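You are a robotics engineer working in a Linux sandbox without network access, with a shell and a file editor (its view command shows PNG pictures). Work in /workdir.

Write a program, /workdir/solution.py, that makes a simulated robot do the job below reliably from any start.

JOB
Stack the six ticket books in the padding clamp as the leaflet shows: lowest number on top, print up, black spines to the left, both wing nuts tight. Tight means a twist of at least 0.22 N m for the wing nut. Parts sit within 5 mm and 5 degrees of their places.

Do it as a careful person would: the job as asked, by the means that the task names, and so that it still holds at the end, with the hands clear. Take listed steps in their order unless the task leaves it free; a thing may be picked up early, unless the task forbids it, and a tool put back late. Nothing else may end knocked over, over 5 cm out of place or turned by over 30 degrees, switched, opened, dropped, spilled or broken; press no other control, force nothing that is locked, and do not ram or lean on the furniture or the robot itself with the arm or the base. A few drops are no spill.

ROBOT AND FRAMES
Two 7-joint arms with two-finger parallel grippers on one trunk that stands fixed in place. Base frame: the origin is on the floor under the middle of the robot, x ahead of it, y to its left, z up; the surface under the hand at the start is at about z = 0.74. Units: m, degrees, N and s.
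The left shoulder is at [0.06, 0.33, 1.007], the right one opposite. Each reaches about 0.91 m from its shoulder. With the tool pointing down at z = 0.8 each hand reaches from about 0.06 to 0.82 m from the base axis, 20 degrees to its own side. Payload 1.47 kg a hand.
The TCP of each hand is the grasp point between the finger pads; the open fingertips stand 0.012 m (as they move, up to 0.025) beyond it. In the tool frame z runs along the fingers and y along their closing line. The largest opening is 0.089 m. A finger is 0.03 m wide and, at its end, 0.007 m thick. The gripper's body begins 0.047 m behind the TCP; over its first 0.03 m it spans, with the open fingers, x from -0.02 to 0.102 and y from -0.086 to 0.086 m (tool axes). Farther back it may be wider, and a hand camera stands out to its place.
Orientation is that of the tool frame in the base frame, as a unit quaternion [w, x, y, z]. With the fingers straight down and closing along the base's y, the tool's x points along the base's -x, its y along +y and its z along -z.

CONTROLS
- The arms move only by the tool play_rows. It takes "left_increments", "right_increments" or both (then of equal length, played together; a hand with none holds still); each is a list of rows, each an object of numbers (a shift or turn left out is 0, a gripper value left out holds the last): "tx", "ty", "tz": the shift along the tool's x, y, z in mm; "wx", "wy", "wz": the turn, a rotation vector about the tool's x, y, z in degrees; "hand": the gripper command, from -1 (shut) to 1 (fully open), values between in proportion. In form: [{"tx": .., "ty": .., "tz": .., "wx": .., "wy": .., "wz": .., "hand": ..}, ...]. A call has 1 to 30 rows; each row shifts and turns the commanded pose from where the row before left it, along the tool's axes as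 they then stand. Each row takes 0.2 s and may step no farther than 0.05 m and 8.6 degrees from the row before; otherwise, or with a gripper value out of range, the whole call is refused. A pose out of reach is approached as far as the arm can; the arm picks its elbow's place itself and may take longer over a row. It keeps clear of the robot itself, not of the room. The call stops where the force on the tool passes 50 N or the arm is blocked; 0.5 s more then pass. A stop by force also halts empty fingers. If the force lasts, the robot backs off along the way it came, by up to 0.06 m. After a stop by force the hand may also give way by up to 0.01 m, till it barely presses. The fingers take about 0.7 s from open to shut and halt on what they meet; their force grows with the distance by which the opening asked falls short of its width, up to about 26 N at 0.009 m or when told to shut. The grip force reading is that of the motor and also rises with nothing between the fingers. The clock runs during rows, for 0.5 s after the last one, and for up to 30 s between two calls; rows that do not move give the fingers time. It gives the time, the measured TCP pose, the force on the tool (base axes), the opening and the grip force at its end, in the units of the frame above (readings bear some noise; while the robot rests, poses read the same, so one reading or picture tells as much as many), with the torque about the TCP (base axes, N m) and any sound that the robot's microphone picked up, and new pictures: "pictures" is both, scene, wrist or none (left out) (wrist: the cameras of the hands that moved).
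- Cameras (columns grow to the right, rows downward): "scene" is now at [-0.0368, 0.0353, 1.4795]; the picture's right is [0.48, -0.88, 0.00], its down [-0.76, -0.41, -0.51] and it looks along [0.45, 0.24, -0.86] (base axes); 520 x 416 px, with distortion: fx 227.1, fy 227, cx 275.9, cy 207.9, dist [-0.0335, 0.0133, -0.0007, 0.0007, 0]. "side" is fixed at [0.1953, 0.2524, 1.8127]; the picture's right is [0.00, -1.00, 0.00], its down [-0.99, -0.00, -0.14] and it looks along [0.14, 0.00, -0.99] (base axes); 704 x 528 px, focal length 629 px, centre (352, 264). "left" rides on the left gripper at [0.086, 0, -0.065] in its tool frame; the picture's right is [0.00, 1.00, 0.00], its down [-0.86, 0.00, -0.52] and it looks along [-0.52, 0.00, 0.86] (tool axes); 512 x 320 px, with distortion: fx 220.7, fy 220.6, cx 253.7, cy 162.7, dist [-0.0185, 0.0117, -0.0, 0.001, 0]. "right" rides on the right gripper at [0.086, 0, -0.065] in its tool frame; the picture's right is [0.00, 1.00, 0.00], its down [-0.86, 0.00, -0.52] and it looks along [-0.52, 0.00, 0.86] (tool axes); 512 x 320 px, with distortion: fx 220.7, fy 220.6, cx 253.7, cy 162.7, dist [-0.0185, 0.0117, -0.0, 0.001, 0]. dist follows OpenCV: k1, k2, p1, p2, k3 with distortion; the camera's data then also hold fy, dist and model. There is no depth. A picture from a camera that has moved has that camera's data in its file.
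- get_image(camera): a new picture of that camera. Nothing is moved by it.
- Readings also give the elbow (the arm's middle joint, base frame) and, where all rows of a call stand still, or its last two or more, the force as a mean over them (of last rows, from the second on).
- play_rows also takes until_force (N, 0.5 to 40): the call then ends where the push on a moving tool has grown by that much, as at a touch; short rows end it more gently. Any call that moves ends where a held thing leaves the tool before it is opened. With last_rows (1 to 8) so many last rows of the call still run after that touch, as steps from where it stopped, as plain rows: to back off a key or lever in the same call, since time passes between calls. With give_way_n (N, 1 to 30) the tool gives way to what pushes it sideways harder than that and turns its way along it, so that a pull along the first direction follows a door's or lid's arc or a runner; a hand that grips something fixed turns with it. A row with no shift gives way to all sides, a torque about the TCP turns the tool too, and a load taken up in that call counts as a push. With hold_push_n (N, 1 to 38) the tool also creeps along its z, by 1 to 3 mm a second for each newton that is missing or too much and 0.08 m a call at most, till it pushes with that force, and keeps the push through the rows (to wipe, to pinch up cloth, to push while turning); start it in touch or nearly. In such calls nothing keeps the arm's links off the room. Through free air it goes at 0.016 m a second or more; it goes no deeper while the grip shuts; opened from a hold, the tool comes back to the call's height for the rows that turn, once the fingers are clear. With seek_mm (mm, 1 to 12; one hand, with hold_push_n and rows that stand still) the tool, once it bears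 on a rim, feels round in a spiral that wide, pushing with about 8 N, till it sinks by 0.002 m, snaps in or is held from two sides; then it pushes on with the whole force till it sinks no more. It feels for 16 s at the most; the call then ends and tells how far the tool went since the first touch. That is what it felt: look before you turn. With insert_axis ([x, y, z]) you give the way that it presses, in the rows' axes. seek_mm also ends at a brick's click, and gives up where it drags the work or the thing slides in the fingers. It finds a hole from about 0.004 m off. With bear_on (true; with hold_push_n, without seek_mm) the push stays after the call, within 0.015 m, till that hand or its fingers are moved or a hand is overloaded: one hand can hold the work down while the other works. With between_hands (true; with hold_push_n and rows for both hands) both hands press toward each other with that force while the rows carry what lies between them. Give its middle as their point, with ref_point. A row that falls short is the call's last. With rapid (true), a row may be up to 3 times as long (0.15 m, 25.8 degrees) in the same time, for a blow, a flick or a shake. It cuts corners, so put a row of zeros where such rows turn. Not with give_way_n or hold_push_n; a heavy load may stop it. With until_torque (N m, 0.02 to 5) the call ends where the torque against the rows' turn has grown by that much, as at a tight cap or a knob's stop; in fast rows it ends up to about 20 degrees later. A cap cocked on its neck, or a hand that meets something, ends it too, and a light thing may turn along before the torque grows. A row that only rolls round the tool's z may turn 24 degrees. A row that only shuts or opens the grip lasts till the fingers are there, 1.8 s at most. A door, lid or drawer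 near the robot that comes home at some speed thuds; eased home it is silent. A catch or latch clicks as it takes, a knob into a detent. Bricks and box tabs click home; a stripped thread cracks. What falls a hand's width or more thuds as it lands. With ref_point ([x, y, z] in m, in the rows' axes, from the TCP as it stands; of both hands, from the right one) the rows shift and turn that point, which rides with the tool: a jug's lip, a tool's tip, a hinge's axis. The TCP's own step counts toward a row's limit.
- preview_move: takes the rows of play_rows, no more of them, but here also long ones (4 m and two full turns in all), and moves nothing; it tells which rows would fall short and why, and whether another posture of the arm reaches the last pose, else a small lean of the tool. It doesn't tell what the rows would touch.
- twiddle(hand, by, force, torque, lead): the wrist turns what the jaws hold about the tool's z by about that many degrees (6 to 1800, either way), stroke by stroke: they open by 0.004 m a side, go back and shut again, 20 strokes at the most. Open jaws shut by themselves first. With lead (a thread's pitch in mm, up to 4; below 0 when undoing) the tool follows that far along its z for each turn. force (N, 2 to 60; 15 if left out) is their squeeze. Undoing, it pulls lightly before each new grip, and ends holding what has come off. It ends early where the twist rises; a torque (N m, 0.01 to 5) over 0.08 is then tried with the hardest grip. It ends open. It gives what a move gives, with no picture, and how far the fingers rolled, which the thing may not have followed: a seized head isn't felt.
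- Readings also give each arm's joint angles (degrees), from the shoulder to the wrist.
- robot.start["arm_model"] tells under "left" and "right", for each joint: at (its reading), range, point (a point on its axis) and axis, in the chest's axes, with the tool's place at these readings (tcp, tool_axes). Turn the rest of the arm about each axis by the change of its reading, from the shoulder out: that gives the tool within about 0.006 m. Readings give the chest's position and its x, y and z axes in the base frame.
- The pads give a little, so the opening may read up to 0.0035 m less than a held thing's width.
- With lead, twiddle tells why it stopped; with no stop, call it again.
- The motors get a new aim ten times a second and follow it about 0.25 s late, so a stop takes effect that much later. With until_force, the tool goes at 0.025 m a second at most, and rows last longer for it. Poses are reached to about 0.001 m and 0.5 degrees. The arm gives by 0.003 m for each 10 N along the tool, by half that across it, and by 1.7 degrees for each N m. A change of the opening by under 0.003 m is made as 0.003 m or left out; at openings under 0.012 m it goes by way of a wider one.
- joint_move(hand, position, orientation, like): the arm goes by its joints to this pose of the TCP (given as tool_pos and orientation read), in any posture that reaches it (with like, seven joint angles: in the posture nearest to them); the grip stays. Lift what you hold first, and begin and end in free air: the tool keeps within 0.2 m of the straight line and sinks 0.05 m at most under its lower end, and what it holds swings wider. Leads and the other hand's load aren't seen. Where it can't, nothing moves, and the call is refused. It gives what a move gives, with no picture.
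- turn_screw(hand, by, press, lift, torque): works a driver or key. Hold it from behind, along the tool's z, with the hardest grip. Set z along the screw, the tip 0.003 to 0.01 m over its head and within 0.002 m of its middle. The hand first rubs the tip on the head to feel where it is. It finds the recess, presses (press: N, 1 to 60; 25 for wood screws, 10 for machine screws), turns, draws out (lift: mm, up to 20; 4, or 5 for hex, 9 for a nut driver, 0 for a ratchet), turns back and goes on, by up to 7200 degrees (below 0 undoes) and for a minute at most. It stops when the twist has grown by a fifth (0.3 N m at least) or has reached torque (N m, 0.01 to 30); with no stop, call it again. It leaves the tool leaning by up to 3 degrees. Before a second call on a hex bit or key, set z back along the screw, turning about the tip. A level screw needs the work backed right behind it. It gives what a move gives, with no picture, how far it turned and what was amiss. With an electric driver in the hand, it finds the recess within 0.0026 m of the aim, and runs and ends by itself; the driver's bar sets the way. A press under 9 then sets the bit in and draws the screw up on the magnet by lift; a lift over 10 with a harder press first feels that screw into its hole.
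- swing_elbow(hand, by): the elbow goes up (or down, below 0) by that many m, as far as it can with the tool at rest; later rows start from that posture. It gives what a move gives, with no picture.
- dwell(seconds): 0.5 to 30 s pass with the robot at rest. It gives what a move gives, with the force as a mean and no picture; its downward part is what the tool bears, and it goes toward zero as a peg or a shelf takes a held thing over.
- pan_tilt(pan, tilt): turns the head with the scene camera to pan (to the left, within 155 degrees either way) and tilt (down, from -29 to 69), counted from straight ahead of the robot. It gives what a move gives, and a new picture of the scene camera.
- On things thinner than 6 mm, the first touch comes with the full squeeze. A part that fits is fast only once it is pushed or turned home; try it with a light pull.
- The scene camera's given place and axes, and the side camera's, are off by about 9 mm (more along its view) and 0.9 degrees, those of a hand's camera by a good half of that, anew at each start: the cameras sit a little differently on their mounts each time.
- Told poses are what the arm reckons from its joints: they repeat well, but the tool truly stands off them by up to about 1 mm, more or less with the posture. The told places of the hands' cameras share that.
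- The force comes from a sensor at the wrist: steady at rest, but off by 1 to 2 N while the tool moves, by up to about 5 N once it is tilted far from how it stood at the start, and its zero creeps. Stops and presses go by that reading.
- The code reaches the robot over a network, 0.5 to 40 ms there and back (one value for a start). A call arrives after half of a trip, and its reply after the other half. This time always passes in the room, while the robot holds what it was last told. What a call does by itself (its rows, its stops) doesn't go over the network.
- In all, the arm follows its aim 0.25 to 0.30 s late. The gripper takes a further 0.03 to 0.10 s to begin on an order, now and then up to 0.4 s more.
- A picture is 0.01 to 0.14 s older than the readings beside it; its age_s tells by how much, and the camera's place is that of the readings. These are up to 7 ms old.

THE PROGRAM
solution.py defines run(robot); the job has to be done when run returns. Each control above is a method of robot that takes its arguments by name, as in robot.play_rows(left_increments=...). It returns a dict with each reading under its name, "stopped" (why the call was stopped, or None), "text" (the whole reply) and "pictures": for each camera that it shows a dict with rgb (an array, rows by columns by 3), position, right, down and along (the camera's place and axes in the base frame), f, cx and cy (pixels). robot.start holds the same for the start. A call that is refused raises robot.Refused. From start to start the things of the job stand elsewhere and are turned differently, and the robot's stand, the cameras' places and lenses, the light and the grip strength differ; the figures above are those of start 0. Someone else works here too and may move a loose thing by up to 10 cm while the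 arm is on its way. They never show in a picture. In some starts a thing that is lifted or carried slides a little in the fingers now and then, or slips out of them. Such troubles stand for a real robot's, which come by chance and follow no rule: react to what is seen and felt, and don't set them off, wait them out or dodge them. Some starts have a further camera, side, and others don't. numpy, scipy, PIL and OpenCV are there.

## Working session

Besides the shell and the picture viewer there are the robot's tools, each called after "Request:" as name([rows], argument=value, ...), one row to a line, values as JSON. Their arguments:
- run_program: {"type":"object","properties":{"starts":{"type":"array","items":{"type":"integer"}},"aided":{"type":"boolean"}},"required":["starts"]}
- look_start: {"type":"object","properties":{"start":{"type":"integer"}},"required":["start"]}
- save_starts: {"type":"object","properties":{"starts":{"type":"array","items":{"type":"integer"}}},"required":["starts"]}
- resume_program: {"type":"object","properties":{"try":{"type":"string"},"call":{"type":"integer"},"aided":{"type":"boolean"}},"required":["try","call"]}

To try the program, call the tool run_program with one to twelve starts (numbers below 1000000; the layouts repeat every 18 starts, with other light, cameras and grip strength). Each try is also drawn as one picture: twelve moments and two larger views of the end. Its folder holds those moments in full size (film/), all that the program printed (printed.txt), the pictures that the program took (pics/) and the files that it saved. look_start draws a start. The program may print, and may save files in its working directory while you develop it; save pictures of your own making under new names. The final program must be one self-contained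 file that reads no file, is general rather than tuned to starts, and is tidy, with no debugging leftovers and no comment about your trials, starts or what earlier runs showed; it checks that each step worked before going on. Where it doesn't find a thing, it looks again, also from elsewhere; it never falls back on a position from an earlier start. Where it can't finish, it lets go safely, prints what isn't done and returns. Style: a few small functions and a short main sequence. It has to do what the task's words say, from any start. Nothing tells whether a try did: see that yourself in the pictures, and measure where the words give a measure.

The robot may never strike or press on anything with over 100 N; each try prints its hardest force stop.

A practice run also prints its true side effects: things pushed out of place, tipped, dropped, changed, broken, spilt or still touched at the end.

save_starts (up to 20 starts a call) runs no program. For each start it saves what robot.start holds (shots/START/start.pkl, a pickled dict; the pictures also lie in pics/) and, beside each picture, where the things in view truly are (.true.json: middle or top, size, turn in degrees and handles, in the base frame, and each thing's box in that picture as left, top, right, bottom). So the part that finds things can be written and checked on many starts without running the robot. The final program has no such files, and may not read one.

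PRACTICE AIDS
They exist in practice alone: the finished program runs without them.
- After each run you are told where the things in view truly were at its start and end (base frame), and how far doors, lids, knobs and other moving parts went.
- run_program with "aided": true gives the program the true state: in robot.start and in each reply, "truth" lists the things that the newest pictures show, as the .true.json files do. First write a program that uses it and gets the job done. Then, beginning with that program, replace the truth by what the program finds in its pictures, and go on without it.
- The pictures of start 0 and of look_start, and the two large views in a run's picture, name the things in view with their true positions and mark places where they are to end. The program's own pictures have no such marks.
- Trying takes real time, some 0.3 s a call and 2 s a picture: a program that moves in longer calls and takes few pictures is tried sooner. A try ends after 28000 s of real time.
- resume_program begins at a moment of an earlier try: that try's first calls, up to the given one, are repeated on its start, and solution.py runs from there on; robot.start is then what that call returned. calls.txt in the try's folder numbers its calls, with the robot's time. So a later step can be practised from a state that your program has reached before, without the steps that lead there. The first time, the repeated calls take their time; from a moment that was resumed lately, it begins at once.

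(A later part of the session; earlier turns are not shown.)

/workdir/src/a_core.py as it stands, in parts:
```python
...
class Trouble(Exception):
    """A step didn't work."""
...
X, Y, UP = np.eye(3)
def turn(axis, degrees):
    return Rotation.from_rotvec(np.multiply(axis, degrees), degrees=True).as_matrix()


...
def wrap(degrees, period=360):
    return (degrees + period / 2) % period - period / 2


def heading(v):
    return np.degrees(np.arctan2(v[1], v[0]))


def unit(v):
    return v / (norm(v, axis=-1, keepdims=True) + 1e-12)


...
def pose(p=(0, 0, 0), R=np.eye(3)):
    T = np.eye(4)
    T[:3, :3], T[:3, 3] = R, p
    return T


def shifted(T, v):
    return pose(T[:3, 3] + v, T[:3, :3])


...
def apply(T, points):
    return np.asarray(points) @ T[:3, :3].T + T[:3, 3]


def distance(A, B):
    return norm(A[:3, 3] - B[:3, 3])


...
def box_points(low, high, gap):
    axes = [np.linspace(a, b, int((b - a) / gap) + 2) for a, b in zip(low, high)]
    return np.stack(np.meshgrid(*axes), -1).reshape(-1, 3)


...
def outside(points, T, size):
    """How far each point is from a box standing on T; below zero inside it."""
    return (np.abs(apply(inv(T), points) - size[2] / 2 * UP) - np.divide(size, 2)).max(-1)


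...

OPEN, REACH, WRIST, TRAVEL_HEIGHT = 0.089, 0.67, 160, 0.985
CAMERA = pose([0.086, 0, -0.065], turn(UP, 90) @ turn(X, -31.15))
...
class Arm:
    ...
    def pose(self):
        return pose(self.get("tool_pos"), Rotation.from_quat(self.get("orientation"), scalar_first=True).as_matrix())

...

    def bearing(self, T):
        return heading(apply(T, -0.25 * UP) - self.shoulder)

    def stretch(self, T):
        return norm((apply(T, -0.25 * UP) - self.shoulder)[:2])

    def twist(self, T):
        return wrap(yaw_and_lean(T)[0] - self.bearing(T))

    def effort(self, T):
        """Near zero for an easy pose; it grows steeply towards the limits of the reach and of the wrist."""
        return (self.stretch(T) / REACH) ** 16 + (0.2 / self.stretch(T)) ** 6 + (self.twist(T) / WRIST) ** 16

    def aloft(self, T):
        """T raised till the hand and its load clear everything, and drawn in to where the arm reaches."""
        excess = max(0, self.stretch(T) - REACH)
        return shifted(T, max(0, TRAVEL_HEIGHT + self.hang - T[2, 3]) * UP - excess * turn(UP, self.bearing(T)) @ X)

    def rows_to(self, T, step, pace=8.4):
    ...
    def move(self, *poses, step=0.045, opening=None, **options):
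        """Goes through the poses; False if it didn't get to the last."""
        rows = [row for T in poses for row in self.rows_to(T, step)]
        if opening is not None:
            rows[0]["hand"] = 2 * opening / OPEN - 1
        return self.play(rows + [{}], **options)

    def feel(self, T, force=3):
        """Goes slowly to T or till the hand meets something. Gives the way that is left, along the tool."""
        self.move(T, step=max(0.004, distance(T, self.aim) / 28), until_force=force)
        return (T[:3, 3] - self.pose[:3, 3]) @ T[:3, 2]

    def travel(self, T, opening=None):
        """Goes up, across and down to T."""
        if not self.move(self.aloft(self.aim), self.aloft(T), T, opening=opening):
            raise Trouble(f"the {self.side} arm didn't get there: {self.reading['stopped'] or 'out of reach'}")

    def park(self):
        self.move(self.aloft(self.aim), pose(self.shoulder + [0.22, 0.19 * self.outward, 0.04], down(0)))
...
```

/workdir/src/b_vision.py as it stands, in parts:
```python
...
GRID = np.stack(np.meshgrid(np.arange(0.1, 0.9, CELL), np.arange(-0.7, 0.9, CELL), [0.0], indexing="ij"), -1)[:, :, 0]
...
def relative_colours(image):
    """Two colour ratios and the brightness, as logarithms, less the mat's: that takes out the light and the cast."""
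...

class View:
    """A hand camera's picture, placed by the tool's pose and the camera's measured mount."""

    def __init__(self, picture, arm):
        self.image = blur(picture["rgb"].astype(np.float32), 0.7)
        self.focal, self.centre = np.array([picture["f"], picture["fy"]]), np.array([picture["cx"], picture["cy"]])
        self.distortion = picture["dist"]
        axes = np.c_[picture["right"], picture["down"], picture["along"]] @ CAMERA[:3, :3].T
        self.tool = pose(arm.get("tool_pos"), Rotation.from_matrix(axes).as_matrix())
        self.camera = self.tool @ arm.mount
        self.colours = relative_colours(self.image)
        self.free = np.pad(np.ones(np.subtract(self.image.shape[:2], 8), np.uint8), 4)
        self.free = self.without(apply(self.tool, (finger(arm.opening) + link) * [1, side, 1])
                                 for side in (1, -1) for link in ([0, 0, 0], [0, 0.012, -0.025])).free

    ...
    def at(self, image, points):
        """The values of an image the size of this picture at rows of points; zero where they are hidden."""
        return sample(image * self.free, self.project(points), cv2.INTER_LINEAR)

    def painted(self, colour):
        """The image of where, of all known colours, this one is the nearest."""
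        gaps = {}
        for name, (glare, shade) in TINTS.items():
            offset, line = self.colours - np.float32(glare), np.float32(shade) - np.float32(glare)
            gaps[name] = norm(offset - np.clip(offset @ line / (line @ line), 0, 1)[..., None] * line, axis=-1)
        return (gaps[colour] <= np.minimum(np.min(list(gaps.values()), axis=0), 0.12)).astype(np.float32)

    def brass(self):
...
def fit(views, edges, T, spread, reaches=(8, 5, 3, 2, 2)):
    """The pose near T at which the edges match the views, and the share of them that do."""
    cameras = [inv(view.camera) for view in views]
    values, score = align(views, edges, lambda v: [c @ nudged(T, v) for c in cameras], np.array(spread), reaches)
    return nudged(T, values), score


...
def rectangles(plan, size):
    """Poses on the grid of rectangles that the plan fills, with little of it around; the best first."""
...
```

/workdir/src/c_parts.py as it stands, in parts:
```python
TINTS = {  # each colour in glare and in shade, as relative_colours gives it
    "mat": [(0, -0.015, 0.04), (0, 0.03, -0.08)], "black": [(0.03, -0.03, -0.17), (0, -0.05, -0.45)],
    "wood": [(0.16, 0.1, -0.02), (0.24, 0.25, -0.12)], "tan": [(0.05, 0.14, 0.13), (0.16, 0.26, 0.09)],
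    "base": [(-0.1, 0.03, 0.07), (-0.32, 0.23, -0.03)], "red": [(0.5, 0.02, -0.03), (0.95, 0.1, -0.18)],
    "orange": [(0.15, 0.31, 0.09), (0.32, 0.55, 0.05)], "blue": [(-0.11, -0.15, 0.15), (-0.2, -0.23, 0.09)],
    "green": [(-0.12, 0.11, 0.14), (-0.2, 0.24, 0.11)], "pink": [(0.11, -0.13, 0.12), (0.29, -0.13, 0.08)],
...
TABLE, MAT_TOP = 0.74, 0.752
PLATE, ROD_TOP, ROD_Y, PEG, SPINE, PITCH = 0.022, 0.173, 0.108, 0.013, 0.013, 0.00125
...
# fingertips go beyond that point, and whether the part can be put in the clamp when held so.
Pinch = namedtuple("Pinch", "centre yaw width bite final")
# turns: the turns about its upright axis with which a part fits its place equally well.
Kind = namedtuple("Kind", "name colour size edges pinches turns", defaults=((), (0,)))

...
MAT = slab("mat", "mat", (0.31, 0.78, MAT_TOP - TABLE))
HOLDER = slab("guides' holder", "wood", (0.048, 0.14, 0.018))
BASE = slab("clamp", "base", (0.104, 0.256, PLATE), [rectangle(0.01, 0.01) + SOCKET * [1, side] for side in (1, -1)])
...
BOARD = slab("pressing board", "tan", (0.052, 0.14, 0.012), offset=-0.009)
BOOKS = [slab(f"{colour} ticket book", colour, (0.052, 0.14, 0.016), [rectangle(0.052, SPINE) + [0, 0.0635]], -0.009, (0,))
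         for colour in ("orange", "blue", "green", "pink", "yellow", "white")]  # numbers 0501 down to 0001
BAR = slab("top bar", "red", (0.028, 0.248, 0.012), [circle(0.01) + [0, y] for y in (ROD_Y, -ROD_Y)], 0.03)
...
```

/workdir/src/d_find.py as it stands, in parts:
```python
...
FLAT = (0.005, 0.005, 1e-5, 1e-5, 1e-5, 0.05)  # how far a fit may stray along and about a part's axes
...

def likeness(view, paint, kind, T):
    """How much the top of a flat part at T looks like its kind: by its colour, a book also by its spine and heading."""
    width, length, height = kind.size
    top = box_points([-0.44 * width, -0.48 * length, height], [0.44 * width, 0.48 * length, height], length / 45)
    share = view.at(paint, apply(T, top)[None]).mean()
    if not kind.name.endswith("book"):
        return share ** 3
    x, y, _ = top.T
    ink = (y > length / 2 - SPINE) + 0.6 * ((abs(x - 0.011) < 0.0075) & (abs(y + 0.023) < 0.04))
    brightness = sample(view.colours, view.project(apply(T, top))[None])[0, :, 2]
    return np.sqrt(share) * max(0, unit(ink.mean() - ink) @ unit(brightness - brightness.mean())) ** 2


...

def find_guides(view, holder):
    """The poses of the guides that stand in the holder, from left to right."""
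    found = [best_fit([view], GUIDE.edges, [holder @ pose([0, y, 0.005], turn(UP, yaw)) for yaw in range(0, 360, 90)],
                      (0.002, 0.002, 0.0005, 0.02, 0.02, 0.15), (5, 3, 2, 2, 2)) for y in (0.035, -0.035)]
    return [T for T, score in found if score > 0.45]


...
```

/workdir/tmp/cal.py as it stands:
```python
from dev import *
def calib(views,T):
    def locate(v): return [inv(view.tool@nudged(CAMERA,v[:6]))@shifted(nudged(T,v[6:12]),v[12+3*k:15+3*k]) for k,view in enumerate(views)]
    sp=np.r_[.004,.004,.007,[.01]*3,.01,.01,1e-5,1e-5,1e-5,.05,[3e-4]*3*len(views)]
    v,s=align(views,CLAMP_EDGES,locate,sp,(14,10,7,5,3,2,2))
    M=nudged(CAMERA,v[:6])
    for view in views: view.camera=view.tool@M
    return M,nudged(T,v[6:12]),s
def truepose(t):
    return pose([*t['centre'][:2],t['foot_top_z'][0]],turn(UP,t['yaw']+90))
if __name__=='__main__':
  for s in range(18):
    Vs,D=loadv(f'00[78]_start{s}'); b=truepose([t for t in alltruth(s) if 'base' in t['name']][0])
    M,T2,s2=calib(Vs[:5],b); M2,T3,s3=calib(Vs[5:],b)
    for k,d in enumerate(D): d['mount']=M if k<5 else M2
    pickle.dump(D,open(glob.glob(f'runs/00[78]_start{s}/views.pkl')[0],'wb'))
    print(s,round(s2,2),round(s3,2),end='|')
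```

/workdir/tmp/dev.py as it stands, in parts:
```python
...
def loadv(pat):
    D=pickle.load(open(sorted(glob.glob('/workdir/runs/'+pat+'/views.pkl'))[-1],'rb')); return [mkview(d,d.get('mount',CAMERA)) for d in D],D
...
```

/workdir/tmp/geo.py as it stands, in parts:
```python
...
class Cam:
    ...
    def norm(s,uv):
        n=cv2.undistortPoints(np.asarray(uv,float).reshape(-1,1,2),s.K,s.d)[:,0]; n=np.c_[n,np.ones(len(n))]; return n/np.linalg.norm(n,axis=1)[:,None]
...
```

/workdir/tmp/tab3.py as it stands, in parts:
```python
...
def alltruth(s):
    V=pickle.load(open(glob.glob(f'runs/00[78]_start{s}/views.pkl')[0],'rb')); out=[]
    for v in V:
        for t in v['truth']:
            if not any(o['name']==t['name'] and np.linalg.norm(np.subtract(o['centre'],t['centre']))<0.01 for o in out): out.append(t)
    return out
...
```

```bash
cd /workdir && tail -32 runs/007_start1/solution.py; cat runs/007_start11/printed.txt | head -20; sed -n 1,25p tmp/t8.py
```

```text
        error = np.linalg.inv(self.aim) @ self.pose
        share = 0.5 if done else 1.0
        self.aim = self.aim @ pose(share * error[:3, 3], turn(rotvec(error[:3, :3]), share))
        self.yaw += wrap(yaw_and_lean(self.aim[:3, :3])[0] - self.yaw)
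        return done

    def look(self):
        picture = self.robot.get_image(camera=self.side)["pictures"][self.side]
        return View(picture, self.get("tool_pos"), self)


def vantage(target, yaw, lean, distance):
    """The tool pose from which the camera sees target a little above the picture's middle."""
    R = down(yaw, lean)
    sight = R @ CAMERA_AXES @ [0, -0.1, 1]
    return pose(target - distance * sight - R @ CAMERA_PLACE, R)
import pickle
def run(robot):
    L,R=Arm(robot,'left'),Arm(robot,'right'); out=[]
    def snap(a,tag):
        r=robot.get_image(camera=a.side)
        out.append(dict(tag=tag,side=a.side,pic=r['pictures'][a.side],tcp=a.get('tool_pos'),width=a.width,truth=r['truth']))
        print(tag,a.side,np.round((a.pose-a.aim)[:3,3]*1000,1),a.get('joint angles'),round(a.yaw)); return r['truth']
    R.move(pose([0.28,-0.42,1.05],down(0)))
    L.move(vantage(np.array([0.44,0.2,0.75]),0,28,0.45)); T=snap(L,'over')
    b=[t for t in T if t['name']=='top bar'][0]['centre']; c=np.array([b[0]-0.164+0.045,b[1],0.752])
    for a,s in((L,1),(R,-1)):
        for k,(dy,yaw,lean,d) in enumerate([(0.0,-50*s,10,0.33),(0.14,-90*s,5,0.34),(0.27,0,28,0.33),(0.14,80*s,10,0.33)]):
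            T=vantage(c+[0,s*dy,0],yaw if a is L else (yaw if k else 50),lean,d)
            a.move(T); snap(a,f's{k}')
        a.move(pose([0.28,s*0.52,1.05],down(0)))
    pickle.dump(out,open('views.pkl','wb'))
over left [ 0.1  0.  -0.1] [-2.4, -52.4, 21.6, 142.4, 11.6, 60.6, 11.8] 0
s0 left [ 0.   0.3 -0.2] [2.8, -6.0, 6.5, 121.5, 8.7, 57.2, -44.9] -50
s1 left [-0.2  0.2  0.2] [-1.3, -4.5, -2.4, 116.5, 5.3, 68.3, -95.6] -90
s2 left [-0.1  0.1  0.5] [-20.0, -24.2, -8.5, 146.5, 17.4, 33.6, -40.9] 0
s3 left [ 0.1 -0.5 -0.3] [-33.3, -5.4, 28.8, 119.0, -8.1, 63.6, 78.8] 80
s0 right [-2.4 -6.2  0.5] [50.2, 62.1, 6.4, 19.7, -6.2, 88.1, 3.3] 50
s1 right [-1.8 -3.3  0.3] [37.5, 33.0, 11.0, 67.5, -2.6, 76.3, -42.3] 90
s2 right [-1.3 -1.3  0. ] [39.9, -9.6, 3.2, 131.9, -28.6, 40.2, 62.3] 0
s3 right [-0.4 -1.  -0.3] [44.7, 35.4, 1.4, 62.8, -8.8, 87.8, 126.9] -80
from cal import *
def groups():
  for s in (21,22,25,28,29,35):
    Vs,D=loadv(f'020_start{s}'); G={}
    for v,d in zip(Vs,D):
        if d['tag']=='small': G.setdefault(tuple(d['thing']['centre']),[d['thing'],[]])[1].append(v)
    for t,V in G.values(): yield s,t,V
def attitudes(kind):
    for tilt,n in ((0,1),(45,6),(90,8),(135,6),(180,1)):
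        if kind is COLLAR and tilt>90: break
        for az in np.arange(n)*360/n:
            for spin in range(0,180,180 if kind is COLLAR else 36):
                yield turn(UP,az)@turn(Y,tilt)@turn(UP,spin)
def guess(views,kind,c):
    mid=pose([0,0,kind.size[2]/2]); edges=placed(inv(mid),kind.edges); sp=[.004]*3+[.4]*3
    R=sorted((fit(views,edges,pose(c,R),sp,(8,6,4)) for R in attitudes(kind)),key=lambda r:-r[1])
    R=sorted((fit(views,edges,T,sp,(5,3,2,2)) for T,_ in R[:8]),key=lambda r:-r[1])
    return [(T@inv(mid),s) for T,s in R]
if __name__=='__main__':
  rng=np.random.default_rng(0); ims=[]; out=[]
  for s,t,V in groups():
    kind=NUT if 'nut' in t['name'] else COLLAR; c=np.array(t['centre'])+rng.normal(0,.003,3); c[2]=.755
    t0=time.time(); R=guess(V,kind,c); T,sc=R[0]; out.append((s,t,T))
    other=[x for T2,x in R if min(angle(T[:3,2],T2[:3,2]),180 if kind is NUT else angle(T[:3,2],-T2[:3,2]))>20]
    print(s,t['name'][:5],len(V),t['tilt'],round(angle(T[:3,2],UP)),(apply(T,[0,0,kind.size[2]/2])-t['centre'])*1e3,f'{sc:.2f}',np.array(other[:1]),f'{time.time()-t0:.1f}s')
```

```bash
cd /workdir && python - <<'E'
import re
def sub(f,a,b):
    s=open(f).read(); assert s.count(a)==1,(f,a,s.count(a)); open(f,'w').write(s.replace(a,b))
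f='src/a_core.py'
sub(f,"OPEN, REACH, WRIST, TRAVEL_HEIGHT = 0.089, 0.67, 160, 0.985","OPEN, REACH, WRIST, TRAVEL_HEIGHT = 0.089, 0.7, 160, 0.985")
sub(f,'''    def bearing(self, T):
        return heading(apply(T, -0.25 * UP) - self.shoulder)

    def stretch(self, T):
        return norm((apply(T, -0.25 * UP) - self.shoulder)[:2])
''','''    def stretch(self, T):
        """The way from the shoulder to the wrist, with the tool at T."""
        return apply(T, -0.25 * UP) - self.shoulder

    def bearing(self, T):
        return heading(self.stretch(T))
''')
sub(f,'''        return (self.stretch(T) / REACH) ** 16 + (0.2 / self.stretch(T)) ** 6 + (self.twist(T) / WRIST) ** 16
''','''        way = self.stretch(T)
        return (norm(way) / REACH) ** 16 + (0.18 / norm(way[:2])) ** 6 + (self.twist(T) / WRIST) ** 16
''')
sub(f,'''        excess = max(0, self.stretch(T) - REACH)
        return shifted(T, max(0, TRAVEL_HEIGHT + self.hang - T[2, 3]) * UP - excess * turn(UP, self.bearing(T)) @ X)
''','''        T = shifted(T, max(0, TRAVEL_HEIGHT + self.hang - T[2, 3]) * UP)
        way = self.stretch(T)
        excess = max(0, norm(way[:2]) - np.sqrt(max(REACH ** 2 - way[2] ** 2, 0.1)))
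        return shifted(T, -excess * unit(way * [1, 1, 0]))
''')
sub(f,"step=max(0.004, distance(T, self.aim) / 28)","step=max(0.002, distance(T, self.aim) / 28)")
sub(f,'''        """Goes up, across and down to T."""
        if not self.move(self.aloft(self.aim), self.aloft(T), T, opening=opening):
            raise Trouble(f"the {self.side} arm didn't get there: {self.reading['stopped'] or 'out of reach'}")
''','''        """Goes up, across and down to T."""
        self.move(self.aloft(self.aim), self.aloft(T), T, opening=opening)
        if self.reading["stopped"]:
            raise Trouble(f"the {self.side} arm was stopped: {self.reading['stopped']}")
''')
f='src/d_find.py'
s=open(f).read()
a=s.index('def likeness'); b=s.index('def find_guides')
s=s[:a]+'''def likeness(view, kind, T):
    """How much the top of a flat part at T looks like its kind: by its colour, a book also by its spine and heading."""
    width, length, height = kind.size
    top = box_points([-0.44 * width, -0.48 * length, height], [0.44 * width, 0.48 * length, height], length / 45)
    top = top[view.at(np.float32(1), apply(T, top)[None])[0] > 0.99]
    if len(top) < 150:
        return 0
    share = view.at(view.painted(kind.colour), apply(T, top)[None]).mean()
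    if not kind.name.endswith("book"):
        return share ** 2
    x, y, _ = top.T
    ink = (y > length / 2 - SPINE) + 0.6 * ((abs(x - 0.011) < 0.0075) & (abs(y + 0.023) < 0.04))
    brightness = view.at(view.colours[..., 2], apply(T, top)[None])[0]
    return np.sqrt(share) * max(0, unit(ink.mean() - ink) @ unit(brightness - brightness.mean())) ** 2


def outlines(view, kind, height, region=True):
    """Rough poses at that height, within a region of the grid, of patches with a flat part's colour and size."""
    plan = view.at(view.painted(kind.colour), GRID + (height + kind.size[2]) * UP) * region
    return [shifted(T, height * UP) for T in rectangles(plan, kind.size)]


def find_slabs(view, kind, height, region=True, least=0.2):
    """The poses of the flat parts of a kind that lie at that height, the best match first."""
    found = []
    for rough in outlines(view, kind, height, region):
        fits = [fit([view], kind.edges, rough @ pose(R=turn(UP, yaw)) @ pose([x, y, 0]), FLAT, (6, 4, 3, 2, 2))
                for yaw in ((0, 180) if kind.name.endswith("book") else (0,))
                for x, y in ((0, 0), (0, 0.007), (0, 0.013), (0.005, 0), (-0.005, 0))]
        found.append(max(((score * likeness(view, kind, T), T) for T, score in fits), key=lambda pair: pair[0]))
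    return [T for score, T in sorted(found, key=lambda pair: -pair[0]) if score > least]


'''+s[b:]
open(f,'w').write(s)
f='src/b_vision.py'
sub(f,'''        self.colours = relative_colours(self.image)
''','''        self.colours = relative_colours(self.image)
        self.gaps = {name: colour_gap(self.colours, *np.float32(tint)) for name, tint in TINTS.items()}
        self.least_gap = np.minimum(np.min(list(self.gaps.values()), axis=0), 0.12)
''')
sub(f,'''        gaps = {}
        for name, (glare, shade) in TINTS.items():
            offset, line = self.colours - np.float32(glare), np.float32(shade) - np.float32(glare)
            gaps[name] = norm(offset - np.clip(offset @ line / (line @ line), 0, 1)[..., None] * line, axis=-1)
        return (gaps[colour] <= np.minimum(np.min(list(gaps.values()), axis=0), 0.12)).astype(np.float32)
''','''        return (self.gaps[colour] <= self.least_gap).astype(np.float32)
''')
sub(f,'''class View:''','''def colour_gap(colours, glare, shade):
    """How far the colours are from the line between glare and shade."""
    offset, line = colours - glare, shade - glare
    return norm(offset - np.clip(offset @ line / (line @ line), 0, 1)[..., None] * line, axis=-1)


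class View:''')
sub('src/c_parts.py','''Pinch = namedtuple("Pinch", "centre yaw width bite final")
''','''Pinch = namedtuple("Pinch", "centre yaw width bite final")
Pinch.opening = property(lambda pinch: min(pinch.width + 0.016, 0.06))
''')
E
cat > tmp/t19.py <<'E'
from cal import *
def sc(v,k,T): return fit([v],k.edges,T,FLAT,(2,))[1]*likeness(v,k,T)
for s in map(int,sys.argv[1:]):
    Vs,D=loadv(f'00[78]_start{s}'); A=alltruth(s); b=truepose([t for t in A if 'base' in t['name']][0]); v=Vs[0]; t0=time.time()
    o=f'{s}'; mat=find_slabs(v,MAT,TABLE,least=0)[0]
    for kind,h,p,reg in((BASE,MAT_TOP,[0,0],True),(MAT,TABLE,[.045,0],True),(HOLDER,MAT_TOP,[.164,-.235],outside(GRID+.746*UP,mat,MAT.size)<-0.003)):
        F=find_slabs(v,kind,h,reg,0)
        o+=f' {kind.colour} '+'/'.join(f"{norm(T[:2,3]-b[:2,3]-p)*1e3:.0f}mm{sc(v,kind,T):.2f}" for T in F)
    o+=' |'
    for kind in [BOARD,*BOOKS,BAR]:
        c=[t for t in A if t['name']==kind.name]; o+=' '
        for T in find_slabs(v,kind,MAT_TOP,least=0.03):
            m=apply(T,kind.size[2]/2*UP); t=min(c,key=lambda t:norm(m-t['centre'])); e=norm((m-t['centre'])[:2])*1e3; ey=wrap(heading(T[:3,0])-t['yaw']-90,360 if 'book' in kind.name else 180)
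            o+=f"[{kind.colour}:{e:.0f}mm,{ey:.0f}d,{sc(v,kind,T):.2f}]" if e>3 or abs(ey)>3 else f'{sc(v,kind,T):.2f},'
    print(o,f'{time.time()-t0:.0f}s',flush=True)
E
(python tmp/t19.py 0 1 2 3 4 5 6 7 8 > tmp/o1.txt 2>&1 & python tmp/t19.py 9 10 11 12 13 14 15 16 17 > tmp/o2.txt 2>&1; wait); cat tmp/o1.txt tmp/o2.txt; df -h /workdir | tail -1
```

```text
0 base 0mm0.76/95mm0.06/95mm0.06 mat 1mm0.16/97mm0.09/102mm0.08 wood 1mm0.36/33mm0.12/620mm0.10 | 0.97,0.91, 0.51, 0.64,0.64,0.64, 0.58,0.58,0.58, 0.57,0.57,0.57, 0.64, 0.51,0.51,0.51, 0.88, 5s
1 base 1mm0.90/106mm0.03/106mm0.03 mat 1mm0.16/84mm0.10/113mm0.07 wood 1mm0.32/42mm0.13/58mm0.07 | 0.90,0.81, 0.49,0.49,0.49, 0.52, 0.49,0.50,0.50, 0.56,0.56,0.56, 0.61,0.61,0.61, 0.47,0.47,0.47, 0.93, 4s
2 base 1mm0.90/97mm0.05/97mm0.05 mat 0mm0.17/94mm0.08/198mm0.08 wood 1mm0.39/161mm0.16/37mm0.09 | 0.96,0.95, 0.54,[orange:19mm,0d,0.10][orange:53mm,0d,0.03] 0.59,0.59,0.59, 0.55,0.55,0.55, 0.55,0.55,0.55, 0.46,0.46,0.46, 0.54,[white:239mm,174d,0.12][white:522mm,-176d,0.09] 0.89, 5s
3 base 1mm0.90/106mm0.05/106mm0.05 mat 2mm0.17/104mm0.08/94mm0.08 wood 1mm0.38/40mm0.18/58mm0.08 | 0.89,0.82, 0.53,0.53,0.52, 0.51,0.51,0.51, 0.51,0.52,0.51, 0.58,0.58,0.58, 0.58,0.58,0.58, 0.48,0.48,0.48, 0.93, 4s
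4 base 1mm0.88/108mm0.04/107mm0.04 mat 3mm0.19/86mm0.17/71mm0.10 wood 64mm0.38/2mm0.32/247mm0.05 | 0.75,0.73, 0.57,0.57,0.57, 0.46,0.46,0.45, 0.55,0.55,0.55, 0.66,0.65,0.65, 0.61,0.61,0.61, [white:5mm,-5d,0.48] 0.90, 4s
5 base 1mm0.78/109mm0.05/109mm0.05 mat 1mm0.16/98mm0.09/79mm0.09 wood 1mm0.34/636mm0.03/607mm0.03 | 0.87,0.82, 0.52,0.52,0.52, 0.68,0.68,0.68, 0.54,0.54,0.54, 0.55,0.55,0.55, 0.61,0.61,0.61, 0.50,0.50,0.50, 0.94, 5s
6 base 0mm0.90/95mm0.04/95mm0.04 mat 1mm0.20/95mm0.09/142mm0.09 wood 1mm0.44/43mm0.13/243mm0.04 | 0.97,0.97, 0.59, 0.62,0.62,0.62, 0.55,0.55,0.55, 0.57,0.57,0.56, 0.50, [white:1mm,-7d,0.40][white:164mm,-153d,0.07] 0.87, 4s
7 base 1mm0.78/107mm0.06/107mm0.06 mat 1mm0.15/98mm0.08/102mm0.07 wood 1mm0.34/43mm0.09/607mm0.02 | 0.98,0.93, 0.54, 0.63,0.63,0.63, 0.57,0.56,0.56, 0.56,0.56,0.56, 0.49,0.49,0.49, 0.51,0.51,0.51, 0.83, 4s
8 base 1mm0.85/108mm0.06/108mm0.06 mat 3mm0.15/111mm0.09/92mm0.07 wood 3mm0.43/650mm0.11/58mm0.07 | 0.98,0.90, 0.54,0.54,0.54, 0.64,0.63,0.63, 0.58,0.58,0.58, 0.60,0.60,0.60, 0.50,0.50,0.50, 0.53,0.53,0.53, 0.79, 4s
9 base 0mm0.90/106mm0.05/106mm0.04 mat 1mm0.17/81mm0.09/76mm0.08 wood 0mm0.44/42mm0.23/45mm0.11 | 0.89,0.84, 0.53,0.53,0.53, 0.58,0.58,0.58, 0.52,0.52,0.52, 0.56,0.56,0.56, 0.56,0.56,0.56, 0.52,0.52,0.51, 0.95, 5s
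10 base 0mm0.74/106mm0.04/106mm0.04 mat 1mm0.17/35mm0.11/77mm0.09 wood 0mm0.32/176mm0.20/31mm0.11 | 0.82,0.73,[tan:219mm,-65d,0.06] 0.54,0.54,0.54, 0.52,0.51,0.51, 0.41,0.41,0.41, 0.57,0.57,0.57, 0.55,0.55,0.55, 0.43,0.43,0.43, 0.93, 5s
11 base 1mm0.79/106mm0.04/106mm0.04 mat 1mm0.20/98mm0.11/80mm0.10 wood 1mm0.43/41mm0.13/610mm0.02 | 0.73,0.70, 0.61, 0.67,0.67,0.67, 0.48,0.48,0.48, 0.61,0.61,0.61, 0.63,0.63,0.63, 0.62, 0.93, 5s
12 base 1mm0.76/107mm0.06/107mm0.06 mat 1mm0.15/59mm0.12/95mm0.11 wood 1mm0.30/30mm0.12/617mm0.05 | 0.97,0.78, 0.46, 0.59,0.59,0.60, 0.58,0.58,0.58, 0.55,0.54,0.54, 0.45, 0.53,0.53,0.53, 0.91, 4s
13 base 1mm0.76/107mm0.04/107mm0.04 mat 1mm0.17/77mm0.11/46mm0.10 wood 1mm0.31/44mm0.11/636mm0.02 | 0.91,0.83,[tan:273mm,-75d,0.20] 0.57,0.57,0.57, 0.54, 0.50,0.50,0.50, 0.56,0.56,0.56, 0.42,0.42,0.42, 0.53,0.53,0.52, 0.93, 5s
14 base 1mm0.88/106mm0.04/106mm0.04 mat 1mm0.21/31mm0.14/95mm0.09 wood 64mm0.41/1mm0.40/442mm0.02 | 0.85,0.73,[tan:234mm,-1d,0.08] 0.40, 0.49,0.49,0.49, 0.44,0.44,0.44, 0.63,0.63,0.63, 0.60,0.60,0.60, 0.48,0.48,0.48, 0.89, 5s
15 base 1mm0.83/106mm0.04/106mm0.04 mat 1mm0.16/141mm0.08/78mm0.07 wood 2mm0.38/46mm0.17/241mm0.02 | 0.84,0.83, 0.48,0.48,0.48, 0.54,0.54,0.54, 0.50,0.50,0.50, 0.53,0.53,0.53, 0.55,0.55,0.55, 0.37,0.37,0.37, 0.88, 5s
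16 base 1mm0.83/95mm0.05/95mm0.05 mat 2mm0.16/97mm0.09/102mm0.08 wood 1mm0.42/42mm0.15/634mm0.03 | 0.97,0.90, 0.46,0.46,0.46, 0.64,0.64,0.64, 0.59,0.60,0.59, 0.60,0.60,0.60, 0.50, 0.52,[white:210mm,-9d,0.05][white:517mm,165d,0.05] 0.76, 5s
17 base 1mm0.89/107mm0.05/107mm0.05 mat 2mm0.17/30mm0.12/117mm0.08 wood 2mm0.38/29mm0.12/59mm0.07 | 0.89,0.86, 0.25,0.25,0.25, 0.53, 0.55,0.55,0.55, 0.62, 0.60,0.60,0.60, 0.46,0.46,0.46, 0.92, 5s
/dev/vda        252G  1.9G   80G   3% /
```

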